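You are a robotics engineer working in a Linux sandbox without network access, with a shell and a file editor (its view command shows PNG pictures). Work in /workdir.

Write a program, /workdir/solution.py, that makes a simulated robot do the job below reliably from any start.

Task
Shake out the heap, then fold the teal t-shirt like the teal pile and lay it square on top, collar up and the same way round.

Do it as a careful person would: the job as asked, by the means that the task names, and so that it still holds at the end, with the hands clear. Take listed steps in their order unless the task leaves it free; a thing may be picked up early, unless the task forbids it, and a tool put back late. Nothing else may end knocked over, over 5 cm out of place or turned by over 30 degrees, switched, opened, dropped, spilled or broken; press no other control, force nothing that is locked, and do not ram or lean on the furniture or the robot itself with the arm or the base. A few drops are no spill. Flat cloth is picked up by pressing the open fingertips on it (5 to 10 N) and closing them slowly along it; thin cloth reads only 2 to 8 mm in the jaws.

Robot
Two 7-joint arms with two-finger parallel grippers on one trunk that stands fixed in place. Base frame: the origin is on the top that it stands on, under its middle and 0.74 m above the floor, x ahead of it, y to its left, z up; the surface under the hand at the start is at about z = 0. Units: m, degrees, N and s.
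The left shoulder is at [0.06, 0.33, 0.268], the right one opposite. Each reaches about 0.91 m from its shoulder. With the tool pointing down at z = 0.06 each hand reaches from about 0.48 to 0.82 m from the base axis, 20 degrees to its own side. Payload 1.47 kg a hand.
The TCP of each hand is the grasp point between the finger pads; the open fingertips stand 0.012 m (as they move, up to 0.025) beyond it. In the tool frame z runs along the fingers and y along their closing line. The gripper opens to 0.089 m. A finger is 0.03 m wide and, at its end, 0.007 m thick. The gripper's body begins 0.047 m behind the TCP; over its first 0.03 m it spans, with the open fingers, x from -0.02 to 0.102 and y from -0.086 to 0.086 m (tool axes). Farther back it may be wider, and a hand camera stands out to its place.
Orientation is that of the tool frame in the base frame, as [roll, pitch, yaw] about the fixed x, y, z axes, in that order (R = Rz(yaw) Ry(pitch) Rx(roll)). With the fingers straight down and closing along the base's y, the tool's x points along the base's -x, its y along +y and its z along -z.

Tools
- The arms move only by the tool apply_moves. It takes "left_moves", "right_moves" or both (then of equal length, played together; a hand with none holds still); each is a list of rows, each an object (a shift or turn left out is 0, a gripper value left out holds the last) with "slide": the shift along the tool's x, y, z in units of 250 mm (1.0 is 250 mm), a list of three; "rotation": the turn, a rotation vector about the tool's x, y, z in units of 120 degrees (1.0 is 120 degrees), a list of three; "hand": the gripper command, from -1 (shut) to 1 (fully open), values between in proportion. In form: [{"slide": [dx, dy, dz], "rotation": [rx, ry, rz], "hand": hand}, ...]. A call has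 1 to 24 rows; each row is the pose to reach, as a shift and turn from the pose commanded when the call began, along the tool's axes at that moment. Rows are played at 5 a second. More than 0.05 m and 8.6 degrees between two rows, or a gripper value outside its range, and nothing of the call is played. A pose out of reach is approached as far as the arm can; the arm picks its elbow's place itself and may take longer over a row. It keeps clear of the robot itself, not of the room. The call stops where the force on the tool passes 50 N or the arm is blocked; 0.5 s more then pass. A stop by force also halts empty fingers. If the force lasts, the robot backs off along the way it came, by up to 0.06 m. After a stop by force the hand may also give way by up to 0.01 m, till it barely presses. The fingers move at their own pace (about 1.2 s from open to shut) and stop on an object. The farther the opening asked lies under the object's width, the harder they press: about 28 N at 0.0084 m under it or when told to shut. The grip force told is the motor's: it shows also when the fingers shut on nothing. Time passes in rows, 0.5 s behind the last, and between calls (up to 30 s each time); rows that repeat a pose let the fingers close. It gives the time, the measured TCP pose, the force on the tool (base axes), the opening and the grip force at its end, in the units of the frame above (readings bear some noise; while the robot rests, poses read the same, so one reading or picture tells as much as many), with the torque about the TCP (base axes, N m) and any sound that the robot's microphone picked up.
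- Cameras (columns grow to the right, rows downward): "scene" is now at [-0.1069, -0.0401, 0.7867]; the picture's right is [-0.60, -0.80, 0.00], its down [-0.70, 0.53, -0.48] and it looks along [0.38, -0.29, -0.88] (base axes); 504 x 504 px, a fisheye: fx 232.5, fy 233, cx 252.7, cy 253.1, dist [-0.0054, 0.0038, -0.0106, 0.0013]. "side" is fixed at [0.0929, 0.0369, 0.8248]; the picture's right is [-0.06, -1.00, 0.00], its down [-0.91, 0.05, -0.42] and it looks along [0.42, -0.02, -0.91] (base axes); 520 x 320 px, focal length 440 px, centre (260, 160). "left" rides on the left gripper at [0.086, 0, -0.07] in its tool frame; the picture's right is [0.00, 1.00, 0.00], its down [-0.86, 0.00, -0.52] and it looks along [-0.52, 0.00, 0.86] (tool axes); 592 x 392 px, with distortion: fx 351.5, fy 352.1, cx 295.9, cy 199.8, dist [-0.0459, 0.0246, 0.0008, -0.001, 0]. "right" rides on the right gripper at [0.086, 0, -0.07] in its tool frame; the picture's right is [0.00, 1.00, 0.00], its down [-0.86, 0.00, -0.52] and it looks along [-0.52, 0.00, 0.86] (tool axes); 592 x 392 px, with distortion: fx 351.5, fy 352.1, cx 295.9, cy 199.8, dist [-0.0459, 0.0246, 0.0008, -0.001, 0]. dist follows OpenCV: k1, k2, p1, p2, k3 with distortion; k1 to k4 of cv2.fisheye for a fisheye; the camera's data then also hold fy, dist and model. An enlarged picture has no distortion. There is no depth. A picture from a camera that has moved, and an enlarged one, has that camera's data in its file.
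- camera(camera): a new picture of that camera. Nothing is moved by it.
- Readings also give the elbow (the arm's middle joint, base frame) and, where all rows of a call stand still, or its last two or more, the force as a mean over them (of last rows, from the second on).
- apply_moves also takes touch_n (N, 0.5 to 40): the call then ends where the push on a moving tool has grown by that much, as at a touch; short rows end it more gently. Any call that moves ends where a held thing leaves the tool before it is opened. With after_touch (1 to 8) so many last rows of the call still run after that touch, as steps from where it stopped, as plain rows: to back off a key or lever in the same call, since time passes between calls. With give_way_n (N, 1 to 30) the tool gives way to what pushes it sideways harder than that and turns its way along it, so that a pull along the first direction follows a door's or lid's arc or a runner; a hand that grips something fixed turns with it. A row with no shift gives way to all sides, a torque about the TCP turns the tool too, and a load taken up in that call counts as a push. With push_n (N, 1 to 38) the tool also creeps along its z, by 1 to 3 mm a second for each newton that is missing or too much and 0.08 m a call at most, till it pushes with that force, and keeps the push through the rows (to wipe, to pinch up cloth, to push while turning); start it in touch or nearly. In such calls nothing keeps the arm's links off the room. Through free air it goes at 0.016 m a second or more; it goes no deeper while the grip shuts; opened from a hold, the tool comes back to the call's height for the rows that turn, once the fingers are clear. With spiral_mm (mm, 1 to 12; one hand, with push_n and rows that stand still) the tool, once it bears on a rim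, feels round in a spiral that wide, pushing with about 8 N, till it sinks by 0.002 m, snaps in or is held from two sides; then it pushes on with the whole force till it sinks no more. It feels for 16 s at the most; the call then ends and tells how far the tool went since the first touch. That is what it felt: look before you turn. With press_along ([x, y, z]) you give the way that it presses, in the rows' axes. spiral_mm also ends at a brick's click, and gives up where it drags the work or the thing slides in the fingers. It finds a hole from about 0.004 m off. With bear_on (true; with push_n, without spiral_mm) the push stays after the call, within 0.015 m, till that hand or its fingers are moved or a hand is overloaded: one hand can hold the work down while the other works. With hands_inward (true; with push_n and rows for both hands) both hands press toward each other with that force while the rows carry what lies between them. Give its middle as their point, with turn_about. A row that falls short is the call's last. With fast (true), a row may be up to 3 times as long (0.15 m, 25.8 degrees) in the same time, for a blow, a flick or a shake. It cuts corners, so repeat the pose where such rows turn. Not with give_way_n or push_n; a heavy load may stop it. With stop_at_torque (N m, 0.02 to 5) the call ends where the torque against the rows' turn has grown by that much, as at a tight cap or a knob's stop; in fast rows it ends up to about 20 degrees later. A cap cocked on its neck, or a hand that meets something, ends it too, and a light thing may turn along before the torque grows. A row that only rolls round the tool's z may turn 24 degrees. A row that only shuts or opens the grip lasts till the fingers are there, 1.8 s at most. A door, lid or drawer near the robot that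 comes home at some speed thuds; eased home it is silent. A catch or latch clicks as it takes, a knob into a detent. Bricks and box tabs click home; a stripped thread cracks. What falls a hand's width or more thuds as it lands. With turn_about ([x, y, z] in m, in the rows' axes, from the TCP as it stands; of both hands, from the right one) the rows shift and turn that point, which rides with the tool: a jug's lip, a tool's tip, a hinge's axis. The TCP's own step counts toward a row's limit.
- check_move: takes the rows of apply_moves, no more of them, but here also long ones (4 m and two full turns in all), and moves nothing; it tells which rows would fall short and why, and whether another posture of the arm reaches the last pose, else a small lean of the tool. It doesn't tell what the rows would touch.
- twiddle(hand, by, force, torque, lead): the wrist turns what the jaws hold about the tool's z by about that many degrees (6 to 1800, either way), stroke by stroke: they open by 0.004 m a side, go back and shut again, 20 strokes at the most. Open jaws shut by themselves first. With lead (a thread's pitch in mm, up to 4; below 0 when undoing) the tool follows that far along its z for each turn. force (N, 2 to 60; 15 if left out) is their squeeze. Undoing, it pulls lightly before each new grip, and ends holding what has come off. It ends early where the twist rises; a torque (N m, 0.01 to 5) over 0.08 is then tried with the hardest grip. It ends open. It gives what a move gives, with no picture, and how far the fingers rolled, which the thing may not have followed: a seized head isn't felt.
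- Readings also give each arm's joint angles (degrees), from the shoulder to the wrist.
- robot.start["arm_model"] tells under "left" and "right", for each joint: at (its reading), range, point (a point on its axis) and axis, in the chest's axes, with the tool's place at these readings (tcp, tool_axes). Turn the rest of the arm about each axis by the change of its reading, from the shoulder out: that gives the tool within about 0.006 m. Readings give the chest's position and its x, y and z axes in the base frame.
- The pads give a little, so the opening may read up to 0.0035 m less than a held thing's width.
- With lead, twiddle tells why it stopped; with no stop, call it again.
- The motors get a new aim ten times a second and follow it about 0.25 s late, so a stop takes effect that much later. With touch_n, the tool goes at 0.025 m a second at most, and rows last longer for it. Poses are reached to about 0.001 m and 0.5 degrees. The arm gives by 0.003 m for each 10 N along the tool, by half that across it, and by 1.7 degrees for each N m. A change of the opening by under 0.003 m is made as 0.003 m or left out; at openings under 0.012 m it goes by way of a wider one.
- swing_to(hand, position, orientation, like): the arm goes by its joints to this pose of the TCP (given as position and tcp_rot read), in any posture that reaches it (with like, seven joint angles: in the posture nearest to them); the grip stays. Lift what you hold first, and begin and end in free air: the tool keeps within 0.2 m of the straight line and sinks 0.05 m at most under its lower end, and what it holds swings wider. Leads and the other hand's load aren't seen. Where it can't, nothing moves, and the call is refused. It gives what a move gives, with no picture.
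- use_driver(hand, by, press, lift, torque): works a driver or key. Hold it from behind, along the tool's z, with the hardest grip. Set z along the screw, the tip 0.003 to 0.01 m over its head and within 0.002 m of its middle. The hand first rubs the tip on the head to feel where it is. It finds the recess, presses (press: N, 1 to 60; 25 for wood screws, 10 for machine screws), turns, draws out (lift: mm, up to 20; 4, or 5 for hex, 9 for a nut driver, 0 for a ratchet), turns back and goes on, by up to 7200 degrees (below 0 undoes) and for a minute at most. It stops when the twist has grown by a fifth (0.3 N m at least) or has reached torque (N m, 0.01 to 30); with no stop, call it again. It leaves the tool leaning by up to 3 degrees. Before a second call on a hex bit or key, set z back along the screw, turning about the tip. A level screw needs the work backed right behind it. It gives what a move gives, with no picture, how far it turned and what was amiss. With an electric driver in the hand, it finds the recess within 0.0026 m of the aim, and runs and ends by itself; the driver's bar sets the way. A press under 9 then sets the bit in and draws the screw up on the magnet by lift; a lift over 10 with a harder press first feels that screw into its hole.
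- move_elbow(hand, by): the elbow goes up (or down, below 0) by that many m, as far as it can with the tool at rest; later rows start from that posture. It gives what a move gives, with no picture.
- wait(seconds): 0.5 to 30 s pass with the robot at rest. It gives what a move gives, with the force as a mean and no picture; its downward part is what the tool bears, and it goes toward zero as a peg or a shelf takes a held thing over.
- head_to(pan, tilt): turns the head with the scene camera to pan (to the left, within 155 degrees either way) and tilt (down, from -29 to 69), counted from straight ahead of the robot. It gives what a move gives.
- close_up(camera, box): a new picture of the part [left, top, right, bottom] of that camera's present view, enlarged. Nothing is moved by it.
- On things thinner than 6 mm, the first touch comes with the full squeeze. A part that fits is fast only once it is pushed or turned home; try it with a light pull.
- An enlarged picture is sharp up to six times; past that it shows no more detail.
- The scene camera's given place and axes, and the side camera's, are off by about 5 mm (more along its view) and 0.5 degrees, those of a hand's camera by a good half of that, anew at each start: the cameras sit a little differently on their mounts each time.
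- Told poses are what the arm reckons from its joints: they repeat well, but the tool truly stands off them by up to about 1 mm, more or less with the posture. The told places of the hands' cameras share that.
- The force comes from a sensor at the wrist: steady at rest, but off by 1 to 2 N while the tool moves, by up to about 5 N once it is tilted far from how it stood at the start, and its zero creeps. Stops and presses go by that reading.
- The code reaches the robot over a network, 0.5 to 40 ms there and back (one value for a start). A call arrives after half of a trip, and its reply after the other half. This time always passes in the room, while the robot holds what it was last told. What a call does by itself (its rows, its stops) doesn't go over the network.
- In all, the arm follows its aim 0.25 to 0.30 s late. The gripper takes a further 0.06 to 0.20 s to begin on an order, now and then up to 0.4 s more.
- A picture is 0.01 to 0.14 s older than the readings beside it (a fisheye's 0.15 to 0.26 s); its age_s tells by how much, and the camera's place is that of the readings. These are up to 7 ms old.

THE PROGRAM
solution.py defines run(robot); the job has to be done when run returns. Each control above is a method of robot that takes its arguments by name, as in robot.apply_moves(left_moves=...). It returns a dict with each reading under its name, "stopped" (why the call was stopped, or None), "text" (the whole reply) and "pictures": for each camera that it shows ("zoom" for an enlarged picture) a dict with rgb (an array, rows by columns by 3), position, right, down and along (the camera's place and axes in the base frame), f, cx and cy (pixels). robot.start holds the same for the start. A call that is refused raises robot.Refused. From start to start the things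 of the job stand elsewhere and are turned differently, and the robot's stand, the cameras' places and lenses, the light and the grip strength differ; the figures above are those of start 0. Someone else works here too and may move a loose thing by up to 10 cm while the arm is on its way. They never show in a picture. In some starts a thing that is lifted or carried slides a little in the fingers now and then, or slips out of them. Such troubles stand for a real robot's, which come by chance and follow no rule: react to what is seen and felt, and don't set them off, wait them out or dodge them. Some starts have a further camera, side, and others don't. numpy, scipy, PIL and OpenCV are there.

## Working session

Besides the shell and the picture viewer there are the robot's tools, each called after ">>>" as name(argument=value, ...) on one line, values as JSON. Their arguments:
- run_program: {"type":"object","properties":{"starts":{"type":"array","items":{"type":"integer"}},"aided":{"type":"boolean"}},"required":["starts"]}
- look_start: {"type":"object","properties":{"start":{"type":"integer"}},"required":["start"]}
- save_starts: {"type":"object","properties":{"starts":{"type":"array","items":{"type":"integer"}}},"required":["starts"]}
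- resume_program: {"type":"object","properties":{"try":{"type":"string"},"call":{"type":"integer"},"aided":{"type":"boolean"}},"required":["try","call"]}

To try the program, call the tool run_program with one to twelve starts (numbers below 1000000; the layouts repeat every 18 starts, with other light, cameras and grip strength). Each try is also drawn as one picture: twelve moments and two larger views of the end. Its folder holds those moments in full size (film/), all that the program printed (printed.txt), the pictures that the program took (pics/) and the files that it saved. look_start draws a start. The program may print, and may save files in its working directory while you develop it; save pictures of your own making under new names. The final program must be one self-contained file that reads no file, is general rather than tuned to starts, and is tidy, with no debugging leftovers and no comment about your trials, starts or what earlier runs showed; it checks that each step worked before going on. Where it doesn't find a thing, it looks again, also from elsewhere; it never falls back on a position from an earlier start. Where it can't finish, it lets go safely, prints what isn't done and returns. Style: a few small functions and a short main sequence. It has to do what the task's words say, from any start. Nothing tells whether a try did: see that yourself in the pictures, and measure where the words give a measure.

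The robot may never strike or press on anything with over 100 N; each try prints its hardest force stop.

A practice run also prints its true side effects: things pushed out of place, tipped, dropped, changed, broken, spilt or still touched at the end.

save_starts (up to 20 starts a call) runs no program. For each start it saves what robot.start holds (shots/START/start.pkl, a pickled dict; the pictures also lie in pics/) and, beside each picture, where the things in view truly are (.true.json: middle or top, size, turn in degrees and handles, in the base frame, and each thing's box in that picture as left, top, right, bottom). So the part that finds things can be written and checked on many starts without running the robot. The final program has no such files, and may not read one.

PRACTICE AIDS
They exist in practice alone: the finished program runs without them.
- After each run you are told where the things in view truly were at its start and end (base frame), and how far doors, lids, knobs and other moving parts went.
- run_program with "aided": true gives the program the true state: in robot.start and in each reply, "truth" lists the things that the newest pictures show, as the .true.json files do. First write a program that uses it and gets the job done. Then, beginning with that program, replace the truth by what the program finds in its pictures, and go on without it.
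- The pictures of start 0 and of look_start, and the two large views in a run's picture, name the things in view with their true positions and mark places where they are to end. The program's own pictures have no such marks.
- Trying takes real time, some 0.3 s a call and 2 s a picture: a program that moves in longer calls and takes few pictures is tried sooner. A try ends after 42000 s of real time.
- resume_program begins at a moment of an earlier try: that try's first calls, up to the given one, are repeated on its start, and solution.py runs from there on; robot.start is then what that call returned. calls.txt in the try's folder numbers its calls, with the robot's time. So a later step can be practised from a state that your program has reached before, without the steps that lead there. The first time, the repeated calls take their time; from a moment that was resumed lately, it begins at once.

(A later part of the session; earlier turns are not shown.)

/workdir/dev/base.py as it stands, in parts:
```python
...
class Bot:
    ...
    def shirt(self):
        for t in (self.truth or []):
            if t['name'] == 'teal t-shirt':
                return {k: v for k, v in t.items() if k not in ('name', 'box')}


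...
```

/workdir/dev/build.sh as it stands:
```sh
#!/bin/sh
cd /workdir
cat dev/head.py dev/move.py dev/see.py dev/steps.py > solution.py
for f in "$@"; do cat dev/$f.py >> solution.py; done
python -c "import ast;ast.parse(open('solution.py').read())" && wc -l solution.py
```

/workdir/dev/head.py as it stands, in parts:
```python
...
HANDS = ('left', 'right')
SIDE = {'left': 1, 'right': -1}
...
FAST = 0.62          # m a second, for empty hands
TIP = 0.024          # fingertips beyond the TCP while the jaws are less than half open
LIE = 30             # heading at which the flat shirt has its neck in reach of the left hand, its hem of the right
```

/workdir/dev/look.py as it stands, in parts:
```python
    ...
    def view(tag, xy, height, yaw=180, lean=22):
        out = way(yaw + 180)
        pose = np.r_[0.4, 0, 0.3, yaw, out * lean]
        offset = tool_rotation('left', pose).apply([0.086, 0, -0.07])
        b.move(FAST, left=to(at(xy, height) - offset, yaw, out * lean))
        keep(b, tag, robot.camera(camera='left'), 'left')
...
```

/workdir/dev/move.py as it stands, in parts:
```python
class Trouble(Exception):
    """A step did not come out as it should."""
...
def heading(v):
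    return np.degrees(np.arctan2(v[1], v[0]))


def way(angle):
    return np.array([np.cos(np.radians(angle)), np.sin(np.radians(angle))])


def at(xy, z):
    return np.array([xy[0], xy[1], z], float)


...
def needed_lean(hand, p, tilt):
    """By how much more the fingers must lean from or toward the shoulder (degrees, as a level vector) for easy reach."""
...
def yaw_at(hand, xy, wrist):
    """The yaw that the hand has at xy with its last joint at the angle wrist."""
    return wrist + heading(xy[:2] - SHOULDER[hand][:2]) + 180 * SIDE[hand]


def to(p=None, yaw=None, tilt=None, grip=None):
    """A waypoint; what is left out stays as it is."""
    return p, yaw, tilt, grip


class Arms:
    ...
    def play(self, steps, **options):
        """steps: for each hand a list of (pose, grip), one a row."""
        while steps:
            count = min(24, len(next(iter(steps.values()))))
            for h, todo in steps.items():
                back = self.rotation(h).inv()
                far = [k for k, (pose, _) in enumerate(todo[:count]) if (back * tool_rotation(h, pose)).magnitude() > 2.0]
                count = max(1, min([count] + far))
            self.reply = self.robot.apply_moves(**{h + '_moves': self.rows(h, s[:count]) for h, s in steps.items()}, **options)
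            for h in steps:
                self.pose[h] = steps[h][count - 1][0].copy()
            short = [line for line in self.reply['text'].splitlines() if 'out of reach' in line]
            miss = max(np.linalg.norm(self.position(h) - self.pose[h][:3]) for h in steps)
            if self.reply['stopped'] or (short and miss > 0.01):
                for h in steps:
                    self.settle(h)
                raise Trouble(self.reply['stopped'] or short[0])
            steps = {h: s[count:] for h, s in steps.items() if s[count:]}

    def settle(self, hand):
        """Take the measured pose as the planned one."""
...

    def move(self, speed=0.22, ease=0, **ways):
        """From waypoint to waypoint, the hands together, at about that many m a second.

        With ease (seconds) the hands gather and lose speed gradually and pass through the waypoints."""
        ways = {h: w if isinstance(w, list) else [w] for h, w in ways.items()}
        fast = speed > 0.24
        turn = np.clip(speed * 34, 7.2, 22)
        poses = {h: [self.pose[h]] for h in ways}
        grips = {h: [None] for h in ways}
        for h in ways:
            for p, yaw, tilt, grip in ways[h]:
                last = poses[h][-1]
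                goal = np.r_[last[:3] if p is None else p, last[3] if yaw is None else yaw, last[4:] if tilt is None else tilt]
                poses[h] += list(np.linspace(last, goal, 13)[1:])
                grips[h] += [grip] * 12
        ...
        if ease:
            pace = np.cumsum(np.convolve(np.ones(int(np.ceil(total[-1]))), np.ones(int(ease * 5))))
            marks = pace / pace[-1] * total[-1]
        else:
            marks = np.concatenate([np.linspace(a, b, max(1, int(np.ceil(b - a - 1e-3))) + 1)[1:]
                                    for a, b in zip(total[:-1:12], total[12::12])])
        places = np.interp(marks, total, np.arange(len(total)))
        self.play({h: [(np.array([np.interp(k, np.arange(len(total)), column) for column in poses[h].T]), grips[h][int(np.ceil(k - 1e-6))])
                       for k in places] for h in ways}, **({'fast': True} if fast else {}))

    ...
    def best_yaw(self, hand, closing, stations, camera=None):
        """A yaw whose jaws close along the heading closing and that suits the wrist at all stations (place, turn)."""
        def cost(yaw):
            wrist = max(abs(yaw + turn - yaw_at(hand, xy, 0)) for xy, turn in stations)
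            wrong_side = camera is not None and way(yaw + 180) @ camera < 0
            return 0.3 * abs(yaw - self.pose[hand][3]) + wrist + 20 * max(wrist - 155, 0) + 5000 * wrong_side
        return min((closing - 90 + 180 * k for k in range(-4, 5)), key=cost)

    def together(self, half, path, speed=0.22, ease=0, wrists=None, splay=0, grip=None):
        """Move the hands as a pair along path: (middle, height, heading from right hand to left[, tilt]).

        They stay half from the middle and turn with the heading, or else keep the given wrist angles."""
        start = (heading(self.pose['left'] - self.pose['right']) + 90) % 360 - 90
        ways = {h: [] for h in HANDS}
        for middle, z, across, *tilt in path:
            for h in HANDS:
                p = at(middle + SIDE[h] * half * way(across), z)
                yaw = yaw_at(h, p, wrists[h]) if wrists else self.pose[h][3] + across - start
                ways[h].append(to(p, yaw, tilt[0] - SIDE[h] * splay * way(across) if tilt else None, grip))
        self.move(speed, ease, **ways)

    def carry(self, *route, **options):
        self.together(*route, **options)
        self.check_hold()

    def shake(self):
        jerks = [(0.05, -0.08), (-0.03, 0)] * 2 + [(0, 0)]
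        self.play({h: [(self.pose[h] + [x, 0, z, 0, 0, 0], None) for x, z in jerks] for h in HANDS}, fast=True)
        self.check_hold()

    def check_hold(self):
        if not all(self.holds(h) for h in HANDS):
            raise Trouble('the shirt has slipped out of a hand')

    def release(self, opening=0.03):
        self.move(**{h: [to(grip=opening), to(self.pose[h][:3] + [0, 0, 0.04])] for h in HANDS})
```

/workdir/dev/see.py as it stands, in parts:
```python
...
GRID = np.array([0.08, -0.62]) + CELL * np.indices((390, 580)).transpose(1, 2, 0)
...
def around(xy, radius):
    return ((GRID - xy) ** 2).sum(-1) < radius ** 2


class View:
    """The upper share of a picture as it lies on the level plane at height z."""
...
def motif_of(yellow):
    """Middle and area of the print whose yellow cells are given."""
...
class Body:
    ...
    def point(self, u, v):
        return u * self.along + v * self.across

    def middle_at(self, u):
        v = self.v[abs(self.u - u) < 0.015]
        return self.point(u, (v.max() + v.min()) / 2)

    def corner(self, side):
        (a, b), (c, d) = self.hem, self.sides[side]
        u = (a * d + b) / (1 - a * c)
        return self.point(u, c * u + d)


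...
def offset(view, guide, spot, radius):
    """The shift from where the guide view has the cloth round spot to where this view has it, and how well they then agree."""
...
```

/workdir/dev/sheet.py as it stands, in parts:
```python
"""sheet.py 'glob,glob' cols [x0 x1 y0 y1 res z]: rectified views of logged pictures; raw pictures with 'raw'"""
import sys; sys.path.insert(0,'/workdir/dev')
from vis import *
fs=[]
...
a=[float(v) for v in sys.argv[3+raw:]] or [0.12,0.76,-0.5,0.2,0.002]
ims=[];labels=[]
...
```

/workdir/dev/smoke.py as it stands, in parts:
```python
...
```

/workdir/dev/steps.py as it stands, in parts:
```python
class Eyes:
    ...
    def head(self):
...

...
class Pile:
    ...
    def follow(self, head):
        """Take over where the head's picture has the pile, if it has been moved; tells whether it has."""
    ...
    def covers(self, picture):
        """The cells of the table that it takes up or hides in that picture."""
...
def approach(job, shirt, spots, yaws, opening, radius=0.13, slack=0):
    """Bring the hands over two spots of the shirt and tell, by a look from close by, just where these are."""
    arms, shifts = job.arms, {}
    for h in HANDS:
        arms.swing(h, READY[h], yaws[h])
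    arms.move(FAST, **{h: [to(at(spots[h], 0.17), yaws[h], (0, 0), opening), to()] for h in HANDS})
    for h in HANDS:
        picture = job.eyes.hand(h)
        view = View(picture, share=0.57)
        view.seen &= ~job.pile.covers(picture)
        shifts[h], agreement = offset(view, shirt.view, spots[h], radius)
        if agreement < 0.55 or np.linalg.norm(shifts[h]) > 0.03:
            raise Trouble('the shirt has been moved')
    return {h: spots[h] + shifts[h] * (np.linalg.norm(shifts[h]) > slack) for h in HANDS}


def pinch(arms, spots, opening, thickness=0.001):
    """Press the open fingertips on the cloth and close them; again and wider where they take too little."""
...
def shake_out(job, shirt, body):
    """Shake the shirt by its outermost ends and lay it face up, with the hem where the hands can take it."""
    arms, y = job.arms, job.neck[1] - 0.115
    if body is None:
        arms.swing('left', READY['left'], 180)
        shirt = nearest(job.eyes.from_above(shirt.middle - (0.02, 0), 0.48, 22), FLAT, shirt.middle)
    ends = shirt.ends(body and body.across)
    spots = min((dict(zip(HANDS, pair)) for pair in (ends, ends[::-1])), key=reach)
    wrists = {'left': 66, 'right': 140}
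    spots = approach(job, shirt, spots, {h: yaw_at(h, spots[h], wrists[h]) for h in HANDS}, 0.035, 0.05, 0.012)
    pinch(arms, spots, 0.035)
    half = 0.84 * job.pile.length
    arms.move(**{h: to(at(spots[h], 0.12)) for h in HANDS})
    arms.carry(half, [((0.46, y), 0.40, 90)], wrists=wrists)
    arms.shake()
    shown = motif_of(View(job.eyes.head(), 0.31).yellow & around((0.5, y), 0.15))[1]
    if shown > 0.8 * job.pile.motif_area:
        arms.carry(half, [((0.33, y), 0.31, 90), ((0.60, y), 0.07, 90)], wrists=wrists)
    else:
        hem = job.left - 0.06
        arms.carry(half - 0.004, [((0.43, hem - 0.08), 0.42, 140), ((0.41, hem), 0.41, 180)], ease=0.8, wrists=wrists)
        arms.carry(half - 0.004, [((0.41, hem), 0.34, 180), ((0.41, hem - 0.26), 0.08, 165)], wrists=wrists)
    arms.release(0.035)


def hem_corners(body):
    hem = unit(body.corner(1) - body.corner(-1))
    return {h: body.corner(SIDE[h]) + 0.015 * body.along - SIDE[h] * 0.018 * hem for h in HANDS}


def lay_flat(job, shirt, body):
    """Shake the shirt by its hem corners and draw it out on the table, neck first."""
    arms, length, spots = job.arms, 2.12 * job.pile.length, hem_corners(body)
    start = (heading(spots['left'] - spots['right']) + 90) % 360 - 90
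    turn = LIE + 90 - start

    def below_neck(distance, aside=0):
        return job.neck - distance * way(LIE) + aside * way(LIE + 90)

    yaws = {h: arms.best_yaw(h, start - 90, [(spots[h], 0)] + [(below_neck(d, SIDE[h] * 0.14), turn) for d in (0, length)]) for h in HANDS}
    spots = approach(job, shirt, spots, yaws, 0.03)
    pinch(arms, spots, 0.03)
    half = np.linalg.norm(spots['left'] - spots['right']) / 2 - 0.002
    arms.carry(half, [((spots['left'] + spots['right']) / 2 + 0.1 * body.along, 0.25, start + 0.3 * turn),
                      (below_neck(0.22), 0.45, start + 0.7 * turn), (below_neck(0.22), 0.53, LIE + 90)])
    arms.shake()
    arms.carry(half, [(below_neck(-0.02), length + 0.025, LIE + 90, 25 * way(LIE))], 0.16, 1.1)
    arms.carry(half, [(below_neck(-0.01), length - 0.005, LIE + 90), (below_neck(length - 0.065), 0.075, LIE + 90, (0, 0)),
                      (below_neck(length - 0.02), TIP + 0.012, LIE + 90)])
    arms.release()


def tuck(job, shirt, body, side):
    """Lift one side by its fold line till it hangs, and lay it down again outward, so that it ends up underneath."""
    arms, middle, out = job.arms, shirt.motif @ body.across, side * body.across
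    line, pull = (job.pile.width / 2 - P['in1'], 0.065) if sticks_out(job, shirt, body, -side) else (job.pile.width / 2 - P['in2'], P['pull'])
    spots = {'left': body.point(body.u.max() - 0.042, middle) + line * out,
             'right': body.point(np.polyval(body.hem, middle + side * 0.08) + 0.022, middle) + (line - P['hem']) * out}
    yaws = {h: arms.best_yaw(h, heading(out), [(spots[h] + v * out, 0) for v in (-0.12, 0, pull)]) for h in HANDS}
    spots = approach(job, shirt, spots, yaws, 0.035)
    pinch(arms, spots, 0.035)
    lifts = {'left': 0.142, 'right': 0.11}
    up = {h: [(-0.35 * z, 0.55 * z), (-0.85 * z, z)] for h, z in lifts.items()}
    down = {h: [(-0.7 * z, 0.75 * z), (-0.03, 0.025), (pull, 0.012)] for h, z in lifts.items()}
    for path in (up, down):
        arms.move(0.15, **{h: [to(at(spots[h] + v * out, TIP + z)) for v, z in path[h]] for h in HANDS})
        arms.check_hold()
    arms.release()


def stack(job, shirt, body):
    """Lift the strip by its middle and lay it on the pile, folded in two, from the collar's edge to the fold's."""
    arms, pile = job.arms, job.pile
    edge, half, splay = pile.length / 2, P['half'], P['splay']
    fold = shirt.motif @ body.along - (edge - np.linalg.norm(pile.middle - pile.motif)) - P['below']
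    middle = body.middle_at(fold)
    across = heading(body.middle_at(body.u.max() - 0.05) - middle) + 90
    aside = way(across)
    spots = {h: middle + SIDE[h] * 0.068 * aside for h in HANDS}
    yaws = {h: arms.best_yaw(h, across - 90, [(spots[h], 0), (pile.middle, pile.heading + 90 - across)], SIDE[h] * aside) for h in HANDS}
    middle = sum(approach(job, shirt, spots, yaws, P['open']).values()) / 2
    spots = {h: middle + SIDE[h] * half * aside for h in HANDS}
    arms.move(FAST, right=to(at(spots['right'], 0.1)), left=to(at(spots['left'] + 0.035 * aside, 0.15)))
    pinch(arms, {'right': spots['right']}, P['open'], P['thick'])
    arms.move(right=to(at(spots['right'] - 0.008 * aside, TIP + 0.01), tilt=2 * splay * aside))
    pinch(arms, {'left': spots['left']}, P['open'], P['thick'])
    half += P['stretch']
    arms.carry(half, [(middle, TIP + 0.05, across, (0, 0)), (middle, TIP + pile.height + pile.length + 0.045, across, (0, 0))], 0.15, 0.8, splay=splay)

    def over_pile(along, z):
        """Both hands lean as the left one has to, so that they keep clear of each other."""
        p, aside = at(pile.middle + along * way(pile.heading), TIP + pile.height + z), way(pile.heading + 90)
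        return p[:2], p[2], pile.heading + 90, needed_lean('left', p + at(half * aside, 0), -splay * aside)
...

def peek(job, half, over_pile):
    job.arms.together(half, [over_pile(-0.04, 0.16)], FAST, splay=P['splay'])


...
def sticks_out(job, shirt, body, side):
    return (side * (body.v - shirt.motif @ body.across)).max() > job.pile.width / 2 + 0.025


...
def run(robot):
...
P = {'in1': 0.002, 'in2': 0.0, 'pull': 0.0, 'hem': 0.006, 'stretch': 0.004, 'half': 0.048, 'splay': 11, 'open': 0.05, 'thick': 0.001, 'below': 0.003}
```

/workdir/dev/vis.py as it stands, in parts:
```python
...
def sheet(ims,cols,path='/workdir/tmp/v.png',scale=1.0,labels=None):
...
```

```bash
cd /workdir && ls runs/017_start18/*.pkl | head -30 | xargs -n1 basename | tr '\n' ' '; python - <<'E'
import glob,subprocess
fs=[]
for s in (18,19,24,27,30,31):
    l=sorted(glob.glob('/workdir/runs/017_start%d/*look_scene.pkl'%s)); fs+=l[1:3 if s==18 else 2]
fs=[f[len('/workdir/runs/'):-4] for f in fs]
subprocess.run(['python','dev/sheet.py',','.join(fs),'4','0.15','0.76','-0.5','0.16','0.0018'])
import shutil; shutil.copy('tmp/v.png','tmp/a.png')
subprocess.run(['python','dev/sheet.py','017_start*/*shake_out_scene','4','raw','0.75'])
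E
grep -A22 "== shake_out" runs/017_start18/log.txt | head -22 | cut -c1-200
```

```text
s003_start_left.pkl s004_start_right.pkl s006_start_scene.pkl s007_start_scene.pkl s009_start_left.pkl s011_start_left.pkl s013_look_scene.pkl s016_shake_out_left.pkl s020_shake_out_left.pkl s021_shake_out_right.pkl s028_shake_out_scene.pkl s033_look_scene.pkl s037_shake_out_left.pkl s038_shake_out_right.pkl s045_shake_out_scene.pkl s050_look_scene.pkl s054_lay_flat_left.pkl s055_lay_flat_right.pkl s066_look_scene.pkl s070_tuck_left.pkl s071_tuck_right.pkl s079_look_scene.pkl s083_tuck_left.pkl s084_tuck_right.pkl s092_look_scene.pkl s096_stack_left.pkl s097_stack_right.pkl s108_stack_scene.pkl s116_peek_right.pkl s121_stack_faults_left.pkl == shake_out
 #14 swing t=11.8 real=56 | [0.36, 0.171, 0.27] w=0.0888 F=[0, 0, 0] [27, -27, 1, 136, 0, 71, 28] | [0.33, -0.539, 0.3] w=0.0888 F=[0, 0, 0] [57, -73, -50, 125, -51, 110, -165] 
 #15 apply fast t=13.4 real=62 | [0.386, -0.074, 0.384] w=0.0888 F=[0, 0, 0] [32, -2, 27, 99, -18, 72, 62] | [0.33, -0.54, 0.3] w=0.0888 F=[0, 0, 0] [57, -73, -50, 125, -51, 110, -165] 
 #17 swing t=15.7 real=72 | [0.36, 0.169, 0.27] w=0.0888 F=[0, 0, 0] [26, -27, 2, 136, 1, 71, 57] | [0.33, -0.54, 0.3] w=0.0888 F=[0, 0, 0] [57, -73, -50, 125, -51, 110, -165] 
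 #18 swing t=17.8 real=79 | [0.36, 0.169, 0.27] w=0.0888 F=[0, 0, 0] [26, -27, 2, 136, 1, 71, 57] | [0.4, -0.4, 0.27] w=0.0888 F=[0, 0, 0] [-6, -25, -5, 134, -2, 71, -163] 
 #19 apply fast t=19.9 real=87 | [0.537, -0.016, 0.17] w=0.0349 F=[0, 0, 0] [30, 26, 7, 92, -3, 62, 68] | [0.368, -0.125, 0.169] w=0.0349 F=[0, 0, 0] [13, -16, 21, 142, 7, 53, -145] 
   offset [-0.006, -0.002] agreement 0.94 spot [0.537, -0.017]
   offset [-0.006, 0.0] agreement 0.75 spot [0.368, -0.125]
 #22 apply fast t=20.9 real=93 | [0.537, -0.017, 0.069] w=0.0349 F=[0, 0, 0] [30, 34, 6, 98, -5, 49, 69] | [0.368, -0.125, 0.069] w=0.0349 F=[0, 0, 0] [12, -2, 22, 149, 2, 32, -142] 
 #23 apply t=21.8 real=111 | [0.537, -0.018, 0.04] w=0.0349 F=[0, 0, 0] [31, 36, 6, 99, -5, 45, 69] | [0.369, -0.124, 0.04] w=0.0349 F=[0, 0, 0] [12, 4, 22, 149, -4, 27, -137] 
 #24 apply push_n t=28.2 real=474 | [0.539, -0.018, 0.028] w=0.0044 F=[0, 0, 8] [31, 38, 6, 98, -5, 44, 69] | [0.369, -0.123, 0.03] w=0.0061 F=[0, 1, 8] [12, 6, 21, 150, -5, 24, -136] 
 #25 apply t=29.9 real=563 | [0.536, -0.016, 0.115] w=0.0040 F=[0, 0, 0] [31, 30, 6, 96, -4, 55, 68] | [0.366, -0.125, 0.117] w=0.0048 F=[0, 0, 0] [12, -10, 22, 147, 5, 43, -144] 
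 #26 apply t=32.2 real=665 | [0.458, -0.015, 0.399] w=0.0044 F=[0, -2, -1] [33, 13, 10, 73, -2, 94, 68] | [0.461, -0.376, 0.399] w=0.0044 F=[0, 2, 0] [-6, -13, -1, 102, 0, 91, -140] 
 #27 apply fast t=33.9 real=732 | [0.46, -0.014, 0.399] w=0.0044 F=[0, -2, -1] [33, 13, 10, 72, -2, 95, 67] | [0.46, -0.374, 0.4] w=0.0044 F=[0, 1, 0] [-8, -13, 1, 102, 0, 91, -140] 
 #29 apply t=37.1 real=859 | [0.238, 0.006, 0.411] w=0.0044 F=[11, 1, 0] [39, -20, 17, 106, 5, 93, 60] | [0.582, 0.007, 0.411] w=0.0044 F=[-10, -1, 0] [23, 32, 20, 46, -11, 95, -136] 
 #30 apply t=40.0 real=1003 | [0.24, -0.213, 0.083] w=0.0044 F=[12, -2, 0] [51, 31, 24, 103, -17, 49, 77] | [0.582, -0.3, 0.077] w=0.0044 F=[-12, 2, 0] [-5, 22, 9, 115, -5, 44, -137] 
 #31 apply t=41.8 real=1045 | [0.231, -0.212, 0.118] w=0.0344 F=[0, 0, 0] [50, 28, 26, 101, -14, 54, 75] | [0.585, -0.306, 0.124] w=0.0344 F=[0, 0, 0] [-6, 17, 9, 114, -4, 48, -137] 
 #32 apply fast t=44.6 real=1055 | [0.328, 0.42, 0.301] w=0.0344 F=[0, 0, 0] [18, -45, -26, 138, -18, 84, -4] | [0.33, -0.54, 0.3] w=0.0344 F=[0, 0, 0] [-21, -28, -13, 130, -6, 76, -175] 
LOOK area 0.074 motif [0.296, -0.264] 0.0060 fault 0.0060 w 0.329 head -125.6 len 0.277 corners [[0.582, -0.168], [0.289, -0.019]] hem [0.176, -0.148] most [0.188, -0.194]
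    truth {'own_corners': [[0.553, -0.172, 0.002], [0.284, -0.018, 0.002], [0.145, -0.136, 0.01], [0.457, -0.342, 0.011]], 'neck': [0.316, -0.172, 0.002], 'top_z': 0.043, 'lies_open': 0.53}
== shake_out
 #34 swing t=46.7 real=1063 | [0.36, 0.171, 0.27] w=0.0344 F=[0, 0, 0] [28, -27, 0, 136, 0, 71, 15] | [0.33, -0.54, 0.3] w=0.0344 F=[0, 0, 0] [-21, -28, -13, 131, -6, 76, -175] 
```

View /workdir/tmp/a.png

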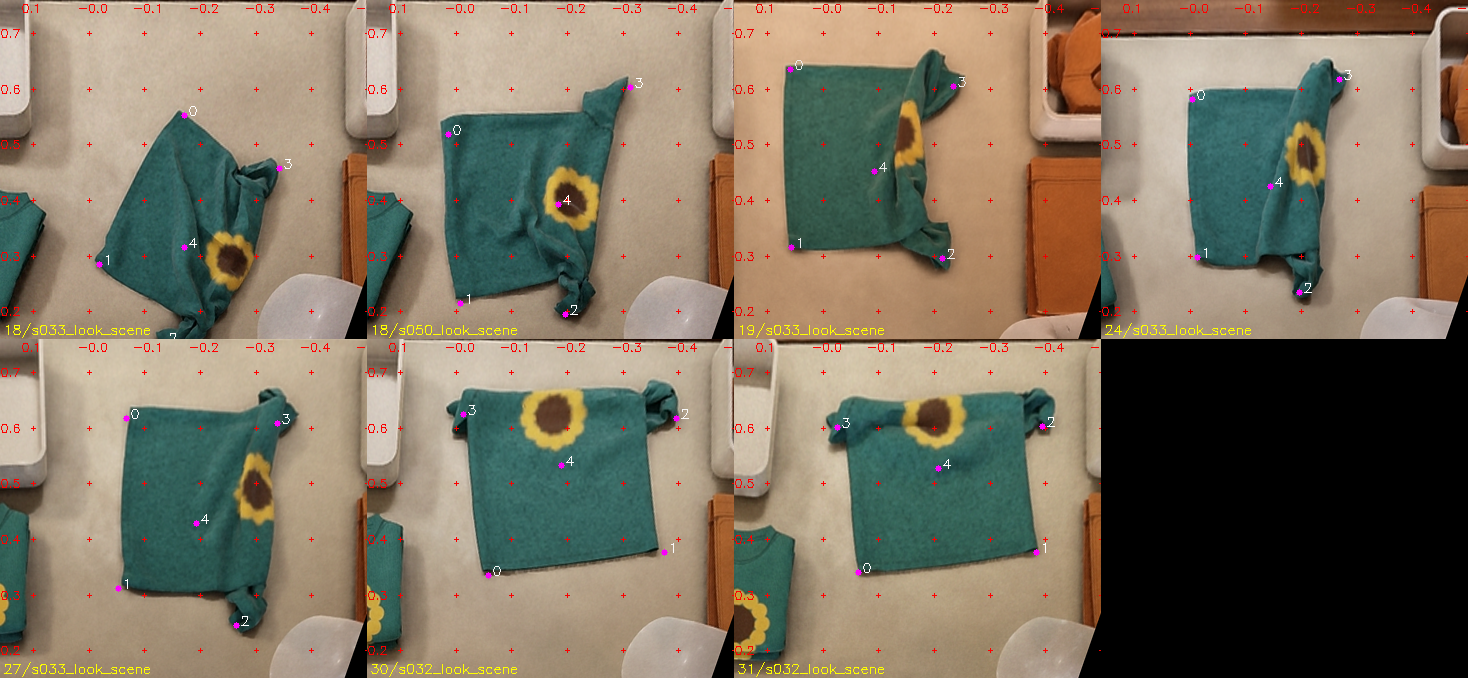

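View /workdir/tmp/v.png

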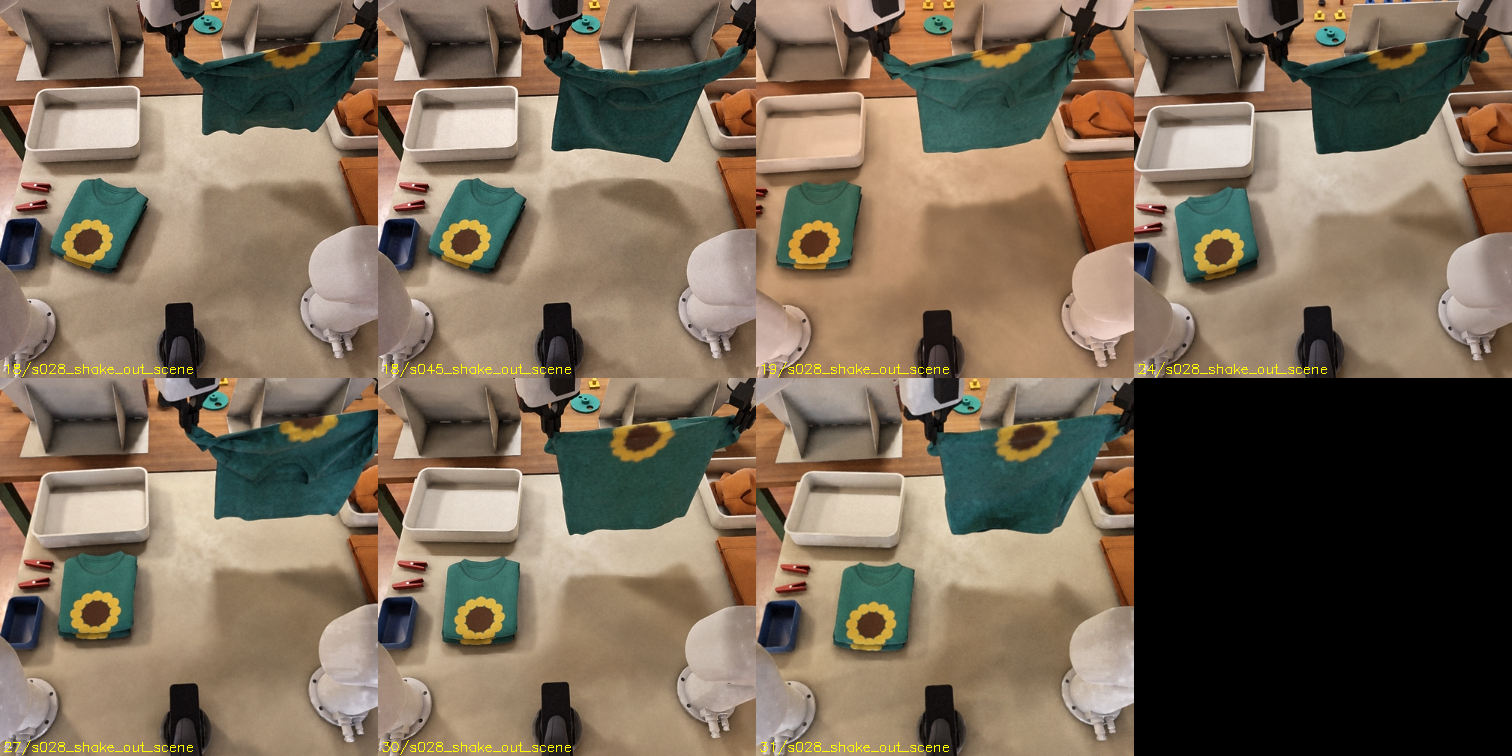

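```bash
cd /workdir && python dev/sheet.py '017_start24/*lay_flat_*t,017_start24/*tuck_right,015_start8/*lay_flat_*t,017_start27/*lay_flat_*t' 3 raw 0.85; grep -A14 "== lay_flat" runs/017_start24/log.txt | cut -c1-180; grep -h -B3 -A1 "push_n" runs/017_start{19,24,27,30,31}/log.txt | head -0; for s in 19 24 27 30 31; do grep -A20 "== shake_out" runs/017_start$s/log.txt | grep -o "F=\[[-0-9, ]*\]" | tail -14 | tr '\n' ' '; echo; done
```

```text
== lay_flat
 #34 swing t=43.3 real=956 | [0.36, 0.17, 0.271] w=0.0353 F=[0, 0, 0] [29, -27, -1, 135, 0, 71, -148] | [0.33, -0.54, 0.3] w=0.0349 F=[0, 0, 1] [-7, -30, -24, 131, -13, 77, -175] 
 #35 swing t=47.2 real=971 | [0.36, 0.17, 0.27] w=0.0353 F=[0, 0, 0] [29, -27, -1, 135, 0, 71, -148] | [0.4, -0.4, 0.27] w=0.0349 F=[0, 0, 1] [-11, -25, 0, 134, 0, 71, -15] 
 #36 apply fast t=48.9 real=977 | [0.592, -0.003, 0.17] w=0.0299 F=[0, 0, 0] [31, 34, 2, 80, -1, 66, -144] | [0.3, -0.019, 0.17] w=0.0295 F=[0, 0, 0] [7, -14, 44, 138, 12, 53, 39] 
   offset [-0.011, -0.005] agreement 0.98 spot [0.592, -0.002]
   offset [-0.011, -0.008] agreement 0.96 spot [0.3, -0.019]
 #39 apply fast t=50.8 real=987 | [0.58, -0.007, 0.068] w=0.0299 F=[0, 0, 0] [31, 39, 3, 88, -2, 52, -142] | [0.289, -0.027, 0.069] w=0.0295 F=[0, 0, 0] [4, 0, 49, 147, 0, 33, 50] 
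 #40 apply t=51.8 real=998 | [0.581, -0.007, 0.038] w=0.0299 F=[0, 0, 0] [32, 42, 1, 89, -1, 49, -143] | [0.289, -0.027, 0.039] w=0.0295 F=[0, 0, 0] [5, 8, 46, 147, -12, 28, 58] 
 #41 apply push_n t=58.2 real=1156 | [0.582, -0.009, 0.027] w=0.0029 F=[-2, 0, 8] [32, 43, 2, 88, -1, 48, -143] | [0.29, -0.026, 0.027] w=0.0040 F=[0, -1, 8] [7, 10, 43, 148, -17, 
 #42 apply t=63.2 real=1290 | [0.358, -0.003, 0.51] w=0.0025 F=[0, 0, 0] [49, 7, 0, 60, 0, 113, -20] | [0.471, -0.259, 0.511] w=0.0040 F=[0, 0, 0] [13, 0, -3, 69, 0, 112, -102] 
 #43 apply t=64.8 real=1326 | [0.341, -0.005, 0.53] w=0.0025 F=[0, 0, 0] [50, 8, 0, 55, 0, 117, -11] | [0.486, -0.257, 0.53] w=0.0040 F=[0, 0, 0] [12, 7, -3, 56, 0, 117, -110] 
 #44 apply fast t=67.1 real=1386 | [0.342, -0.006, 0.531] w=0.0025 F=[0, 0, 0] [48, 8, 2, 54, 0, 117, -10] | [0.485, -0.256, 0.531] w=0.0040 F=[0, 0, 0] [12, 7, -2, 56, 1, 117, -11
 #45 apply t=70.9 real=1465 | [0.548, 0.114, 0.484] w=0.0025 F=[0, 0, 0] [38, 6, -5, 73, -21, 89, -29] | [0.695, -0.137, 0.483] w=0.0036 F=[0, 0, 0] [14, 27, 1, 48, 6, 80, -104] 
 #46 apply t=74.7 real=1550 | [0.152, -0.112, 0.034] w=0.0025 F=[0, 0, 0] [64, 17, 14, 132, -8, 32, 24] | [0.296, -0.366, 0.036] w=0.0036 F=[0, 0, 0] [-1, -20, -10, 175, -8, 26, -1
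 #47 apply t=75.8 real=1572 | [0.151, -0.116, 0.077] w=0.0295 F=[0, 0, 0] [62, 11, 16, 131, -5, 38, 21] | [0.296, -0.367, 0.076] w=0.0295 F=[0, 0, 0] [-2, -32, -10, 174, -8, 38, -1
F=[0, 0, 0] F=[0, 0, 0] F=[0, -2, -1] F=[0, 2, 0] F=[0, -1, 0] F=[0, 1, 0] F=[6, 1, 0] F=[-6, 0, 0] F=[5, -1, 0] F=[-5, 1, 0] F=[0, 0, 0] F=[0, 0, 0] F=[0, 0, 0] F=[0, 0, 0] 
F=[0, 0, 0] F=[0, 0, 0] F=[0, -2, 0] F=[0, 2, 0] F=[0, -2, 0] F=[0, 1, 0] F=[12, 2, 0] F=[-11, -1, 0] F=[12, -2, 0] F=[-13, 2, 0] F=[0, 0, 0] F=[0, 0, 0] F=[0, 0, 0] F=[0, 0, 1] 
F=[-1, 0, -1] F=[0, 0, 0] F=[0, -1, 0] F=[0, 1, 0] F=[0, -1, 0] F=[0, 1, 0] F=[9, 1, 0] F=[-9, -1, 0] F=[7, -2, 0] F=[-8, 2, 0] F=[0, 0, 0] F=[0, 0, 0] F=[0, 0, 0] F=[0, 0, 0] 
F=[0, 0, 0] F=[0, 0, 0] F=[0, -2, -1] F=[0, 2, -1] F=[0, -1, 0] F=[0, 2, -1] F=[0, -1, 0] F=[0, 1, 0] F=[0, 0, 0] F=[0, 0, 0] F=[0, 0, 0] F=[0, 0, 0] F=[0, 0, 0] F=[0, 0, 0] 
F=[0, 0, -1] F=[0, 0, -1] F=[1, -2, -1] F=[0, 1, 0] F=[0, -1, 1] F=[1, 1, 0] F=[0, -1, 0] F=[0, 1, -1] F=[0, 0, 0] F=[0, 0, 0] F=[0, 0, 0] F=[0, 0, 0] F=[0, 0, 0] F=[0, 0, 0] 
```

View /workdir/tmp/v.png

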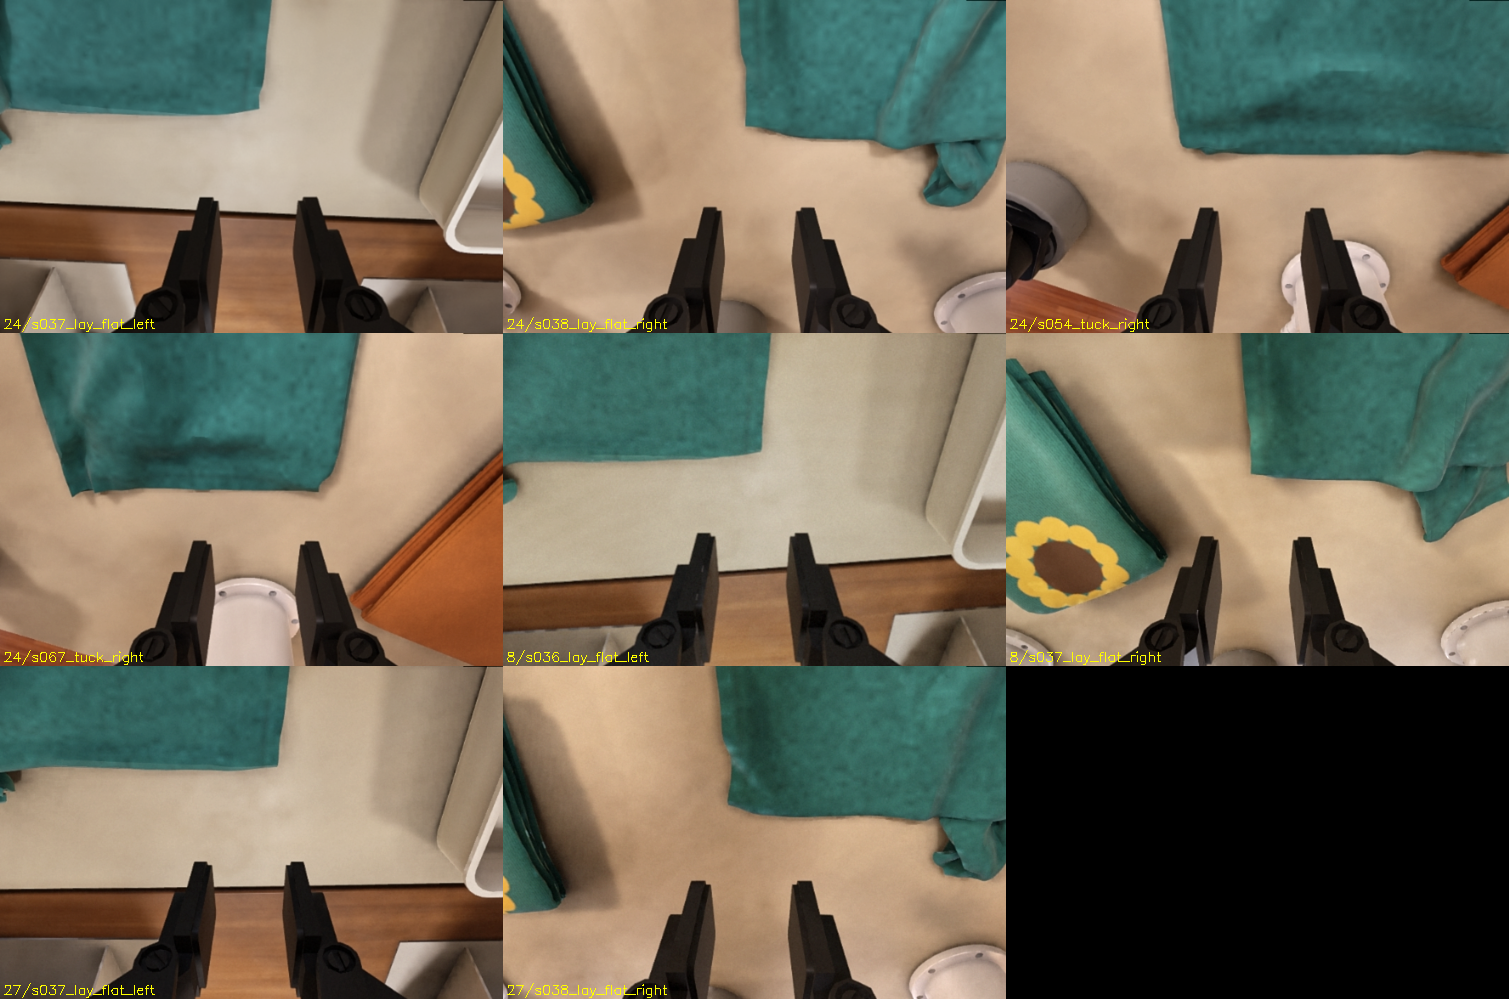

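```bash
cd /workdir && cp dev/steps.py tmp/steps_017.py && cp dev/move.py tmp/move_017.py && cp dev/see.py tmp/see_017.py && python - <<'E'
import re
s=open('dev/see.py').read()
s=s.replace('''    def middle_at(self, u):''','''    def peak(self, points, near):
        """The corner of the collar: where the cloth goes farthest toward the neck, about in line with near."""
        points = points[abs((points - near) @ self.across) < 0.025]
        if not len(points):
            raise Trouble('the collar is not to be seen')
        return points[points @ self.along > (points @ self.along).max() - 0.004].mean(0)

    def middle_at(self, u):''')
open('dev/see.py','w').write(s)

s=open('dev/move.py').read()
s=s.replace('''    def move(self, speed=0.22, ease=0, **ways):''','''    def move(self, speed=0.22, ease=0, touch=None, **ways):''')
s=s.replace('''        With ease (seconds) the hands gather and lose speed gradually and pass through the waypoints."""''','''        With ease (seconds) the hands gather and lose speed gradually and pass through the waypoints.
        With touch they stop short where they meet with that many N."""''')
s=s.replace('''        fast = speed > 0.24
''','''        options = {'touch_n': touch} if touch else {'fast': True} if speed > 0.24 else {}
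''')
s=s.replace("for h in ways}, **({'fast': True} if fast else {}))","for h in ways}, **options)")
s=s.replace('''                    self.settle(h)
                raise Trouble''','''                    self.settle(h)
                if 'touch_n' in options:
                    return
                raise Trouble''')
s=s.replace('''    def together(self, half, path, speed=0.22, ease=0, wrists=None, splay=0, grip=None):''','''    def together(self, half, path, wrists=None, splay=0, grip=None, **pace):''')
s=s.replace("        self.move(speed, ease, **ways)","        self.move(**pace, **ways)")
s=s.replace('''    def shake(self):''','''    def half(self):
        return np.linalg.norm(self.pose['left'][:2] - self.pose['right'][:2]) / 2

    def shake(self):''')
open('dev/move.py','w').write(s)

s=open('dev/steps.py').read()
s=s.replace('''    """Bring the hands over two spots of the shirt and tell, by a look from close by, just where these are."""
    arms, shifts = job.arms, {}''','''    """Bring the hands over two spots of the shirt; tells just where these are, seen from close by, and gives the views."""
    arms, shifts, views = job.arms, {}, {}''')
s=s.replace('''        view = View(picture, share=0.57)
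        view.seen &= ~job.pile.covers(picture)
        shifts[h], agreement = offset(view, shirt.view, spots[h], radius)''','''        views[h] = View(picture, share=0.57)
        views[h].seen &= ~job.pile.covers(picture)
        shifts[h], agreement = offset(views[h], shirt.view, spots[h], radius)''')
s=s.replace("> slack) for h in HANDS}\n","> slack) for h in HANDS}, views\n")
a=s.index("    spots = approach(job, shirt, spots, {h: yaw_at"); b=s.index('def hem_corners')
s=s[:a]+'''    spots, _ = approach(job, shirt, spots, {h: yaw_at(h, spots[h], wrists[h]) for h in HANDS}, 0.035, 0.05, 0.012)
    pinch(arms, spots, 0.035)
    widest = 0.84 * job.pile.length
    arms.move(**{h: to(at(spots[h], 0.12)) for h in HANDS})
    arms.carry(np.clip(arms.half(), 0.11, widest - 0.03), [((0.46, y), 0.40, 90)], wrists)
    arms.carry(widest, [((0.46, y), 0.40, 90)], wrists, touch=4)
    half = arms.half()
    arms.shake()
    shown = motif_of(View(job.eyes.head(), 0.31).yellow & around((0.5, y), 0.15))[1]
    if shown > 0.8 * job.pile.motif_area:
        arms.carry(half - 0.004, [((0.33, y), 0.31, 90), ((0.60, y), 0.07, 90)], wrists)
    else:
        hem = job.left - 0.05
        arms.carry(half - 0.012, [((0.43, hem - 0.08), 0.42, 140), ((0.41, hem), 0.41, 180)], wrists, ease=0.8)
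        arms.carry(half - 0.014, [((0.41, hem), 0.35, 180), ((0.41, hem - 0.27), 0.08, 175)], wrists)
    arms.release(0.035)


'''+s[b:]
s=s.replace("    spots = approach(job, shirt, spots, yaws, 0.03)\n","    spots, _ = approach(job, shirt, spots, yaws, 0.03)\n")
s=s.replace("    half = np.linalg.norm(spots['left'] - spots['right']) / 2 - 0.002\n","    half = arms.half() + P['taut']\n")
s=s.replace("25 * way(LIE))], 0.16, 1.1)","25 * way(LIE))], speed=0.16, ease=1.1)")
a=s.index("def tuck("); b=s.index('def peek(')
s=s[:a]+'''def tuck(job, shirt, body, side):
    """Lift one side by its fold line till it hangs, and lay it down again outward, so that it ends up underneath."""
    arms, out, width = job.arms, side * body.across, job.pile.width
    if sticks_out(job, shirt, body, -side):
        line, pulls = width / 2 + P['line1'], {'left': 0.065, 'right': 0.065}
        hem = (body.corner(1) + body.corner(-1)) / 2 + (width / 2 + P['hem1']) * out
    else:
        line, pulls = width / 2 + P['line2'], {'left': P['pull'], 'right': P['hempull']}
        hem = body.corner(-side) + (width + P['hem2']) * out
    near, far = (body.peak(shirt.outline, shirt.motif + s * 0.05 * out) for s in (1, -1))
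    shoulder = (near + far) / 2 - 0.039 * body.along + line * out
    spots = {'left': shoulder, 'right': body.point(np.polyval(body.hem, hem @ body.across) + 0.022, hem @ body.across)}
    yaws = {h: arms.best_yaw(h, heading(out), [(spots[h] + v * out, 0) for v in (-0.12, 0, pulls[h])]) for h in HANDS}
    spots, views = approach(job, shirt, spots, yaws, 0.035)
    spots['left'] = shoulder - near + body.peak(GRID[views['left'].teal & views['left'].seen], near + spots['left'] - shoulder)
    pinch(arms, spots, 0.035)
    lifts = {'left': 0.142, 'right': 0.11}
    up = {h: [(-0.35 * z, 0.55 * z), (-0.85 * z, z)] for h, z in lifts.items()}
    down = {h: [(-0.7 * z, 0.75 * z), (-0.03, 0.025), (pulls[h], 0.012)] for h, z in lifts.items()}
    for path in (up, down):
        arms.move(0.15, **{h: [to(at(spots[h] + SIDE[h] * P['tension'] * body.along + v * out, TIP + z)) for v, z in path[h]] for h in HANDS})
        arms.check_hold()
    arms.release()


def stack(job, shirt, body):
    """Lift the strip by its middle and lay it on the pile, folded in two, from the collar's edge to the fold's."""
    arms, pile = job.arms, job.pile
    edge, half, splay = pile.length / 2, P['half'], P['splay']
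    fold = shirt.motif @ body.along - (edge - np.linalg.norm(pile.middle - pile.motif)) - P['below']
    middle = body.middle_at(fold)
    across = heading(body.middle_at(body.u.max() - 0.05) - middle) + 90
    aside = way(across)
    spots = {h: middle + SIDE[h] * 0.068 * aside for h in HANDS}
    yaws = {h: arms.best_yaw(h, across - 90, [(spots[h], 0), (pile.middle, pile.heading + 90 - across)], SIDE[h] * aside) for h in HANDS}
    middle = sum(approach(job, shirt, spots, yaws, P['open'])[0].values()) / 2
    spots = {h: middle + SIDE[h] * half * aside for h in HANDS}
    arms.move(FAST, right=to(at(spots['right'], 0.1)), left=to(at(spots['left'] + 0.035 * aside, 0.15)))
    pinch(arms, {'right': spots['right']}, P['open'], P['thick'])
    arms.move(right=to(at(spots['right'] - 0.009 * aside, TIP + 0.01), tilt=2 * splay * aside))
    pinch(arms, {'left': spots['left']}, P['open'], P['thick'])
    half += P['stretch']
    arms.carry(half, [(middle, TIP + 0.05, across, (0, 0)), (middle, TIP + pile.height + pile.length + 0.055, across, (0, 0))],
               splay=splay, speed=0.15, ease=0.8)

    def over_pile(along, z):
        """Where the fingertips are to be; both hands lean as the left one has to, so that they keep clear of each other."""
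        p, aside = at(pile.middle + along * way(pile.heading), TIP + pile.height + z), way(pile.heading + 90)
        lean = needed_lean('left', p + at(half * aside, 0), -splay * aside)
        return p[:2] - TIP * np.radians(lean), p[2], pile.heading + 90, lean

    for _ in range(3):
        arms.carry(half, [over_pile(edge + 0.04, pile.length + 0.03)], splay=splay, speed=0.2, ease=0.8)
        if not pile.follow(job.eyes.head()):
            break
    arms.carry(half, [over_pile(edge + 0.035, pile.length - 0.01), over_pile(0.065 - edge, 0.05), over_pile(0.022 - edge, 0.024)], splay=splay, speed=0.15)
    arms.release(0.04)
    arms.together(half + 0.005, [over_pile(0.046 - edge, 0.065)], splay=splay)
    arms.together(half + 0.005, [over_pile(0.046 - edge, 0.065)], splay=splay, grip=0)
    arms.together(half + 0.005, [over_pile(0.046 - edge, 0.029), over_pile(0.014 - edge, 0.022), over_pile(0.014 - edge, 0.06)], splay=splay, speed=0.1)
    peek(job, half + 0.03, over_pile)


'''+s[b:]
s=s.replace("job.arms.together(half, [over_pile(-0.04, 0.16)], FAST, splay=P['splay'])","job.arms.together(half, [over_pile(-0.04, 0.16)], speed=FAST, splay=P['splay'])")
s=s.replace('''    return (side * (body.v - shirt.motif @ body.across)).max() > job.pile.width / 2 + 0.025
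''','''    """Whether that side of the shirt is still to be tucked under."""
    beyond = {s: (s * (body.v - shirt.motif @ body.across)).max() - job.pile.width / 2 for s in (1, -1)}
    return beyond[side] > 0.04 or (beyond[side] > beyond[-side] and sum(beyond.values()) > 0.04)
''')
s=re.sub(r"P = \{.*\}","P = {'taut': 0.0, 'line1': 0.0, 'line2': 0.004, 'hem1': -0.003, 'hem2': -0.004, 'pull': 0.012, 'hempull': 0.004, 'tension': 0.003,\n     'stretch': 0.009, 'half': 0.048, 'splay': 11, 'open': 0.05, 'thick': 0.001, 'below': 0.014}",s)
open('dev/steps.py','w').write(s)
E
dev/build.sh var wrap && python dev/smoke.py 2>&1 | tail -20 | cut -c1-200; grep -n "touch\|LOOK\|==" tmp/smoke/log.txt | head -30 | cut -c1-150
```

```text
882 solution.py

95.69999999999993 72
ine 796, in g
    out = f(*a, **k)
  File "/workdir/solution.py", line 736, in let_go
    arms.reply = arms.robot.apply_moves(left_moves=[{'hand': 0}], right_moves=[{'hand': 0}])
                 ~~~~~~~~~~~~~~~~~~~~~~^^^^^^^^^^^^^^^^^^^^^^^^^^^^^^^^^^^^^^^^^^^^^^^^^^^^^
  File "/workdir/solution.py", line 776, in call
    r = getattr(self.r, name)(**kw)
  File "/workdir/dev/fake.py", line 40, in apply_moves
    p = p0 + r0.apply(np.array(row['slide']) * 0.25); r = r0 * Rot.from_rotvec(np.array(row['rotation']) * 120, degrees=True)
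                               ~~~^^^^^^^^^
KeyError: 'slide'

Trying again: the collar is not to be seen
END neck [0.138, -0.333, 0.005] corners [[0.115, -0.347, 0.002], [0.265, -0.184, 0.004], [0.217, -0.151, 0.004], [0.044, -0.294, 0.008]] own [[0.162, -0.171, 0.001], [0.168, -0.243, 0.001], [0.063, -0
Trying again: the collar is not to be seen
END neck [0.138, -0.333, 0.005] corners [[0.115, -0.347, 0.002], [0.265, -0.184, 0.004], [0.217, -0.151, 0.004], [0.044, -0.294, 0.008]] own [[0.162, -0.171, 0.001], [0.168, -0.243, 0.001], [0.063, -0

98.64999999999993 73
12:LOOK area 0.033 motif False 0.0000
14:== shake_out
30:LOOK area 0.099 motif [0.617, -0.187] 0.0081 fault 0.0012 w 0.319 head 7.2 len 0.321 corners [[0.337, -0.064], [0.386, -0.379]] hem [0.157, -0.161]
32:== lay_flat
45:LOOK area 0.140 motif [0.484, -0.186] 0.0090 fault 0.0018 w 0.317 head 29.9 len 0.437 corners [[0.187, -0.179], [0.355, -0.448]] hem [0.154, -0.163
47:== tuck 1
58:LOOK area 0.112 motif [0.437, -0.133] 0.0088 fault 0.0008 w 0.251 head 31.1 len 0.435 corners [[0.162, -0.183], [0.292, -0.397]] hem [0.099, -0.152
60:== tuck -1
65:== let_go
119:LOOK area 0.033 motif False 0.0000
121:== shake_out
138:LOOK area 0.099 motif [0.617, -0.187] 0.0081 fault 0.0012 w 0.319 head 7.2 len 0.321 corners [[0.337, -0.064], [0.386, -0.379]] hem [0.157, -0.161
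140:== lay_flat
153:LOOK area 0.140 motif [0.484, -0.186] 0.0090 fault 0.0018 w 0.317 head 29.9 len 0.437 corners [[0.187, -0.179], [0.355, -0.448]] hem [0.154, -0.16
155:== tuck 1
166:LOOK area 0.112 motif [0.437, -0.133] 0.0088 fault 0.0008 w 0.251 head 31.1 len 0.435 corners [[0.162, -0.183], [0.292, -0.397]] hem [0.099, -0.15
168:== tuck -1
173:== let_go
```

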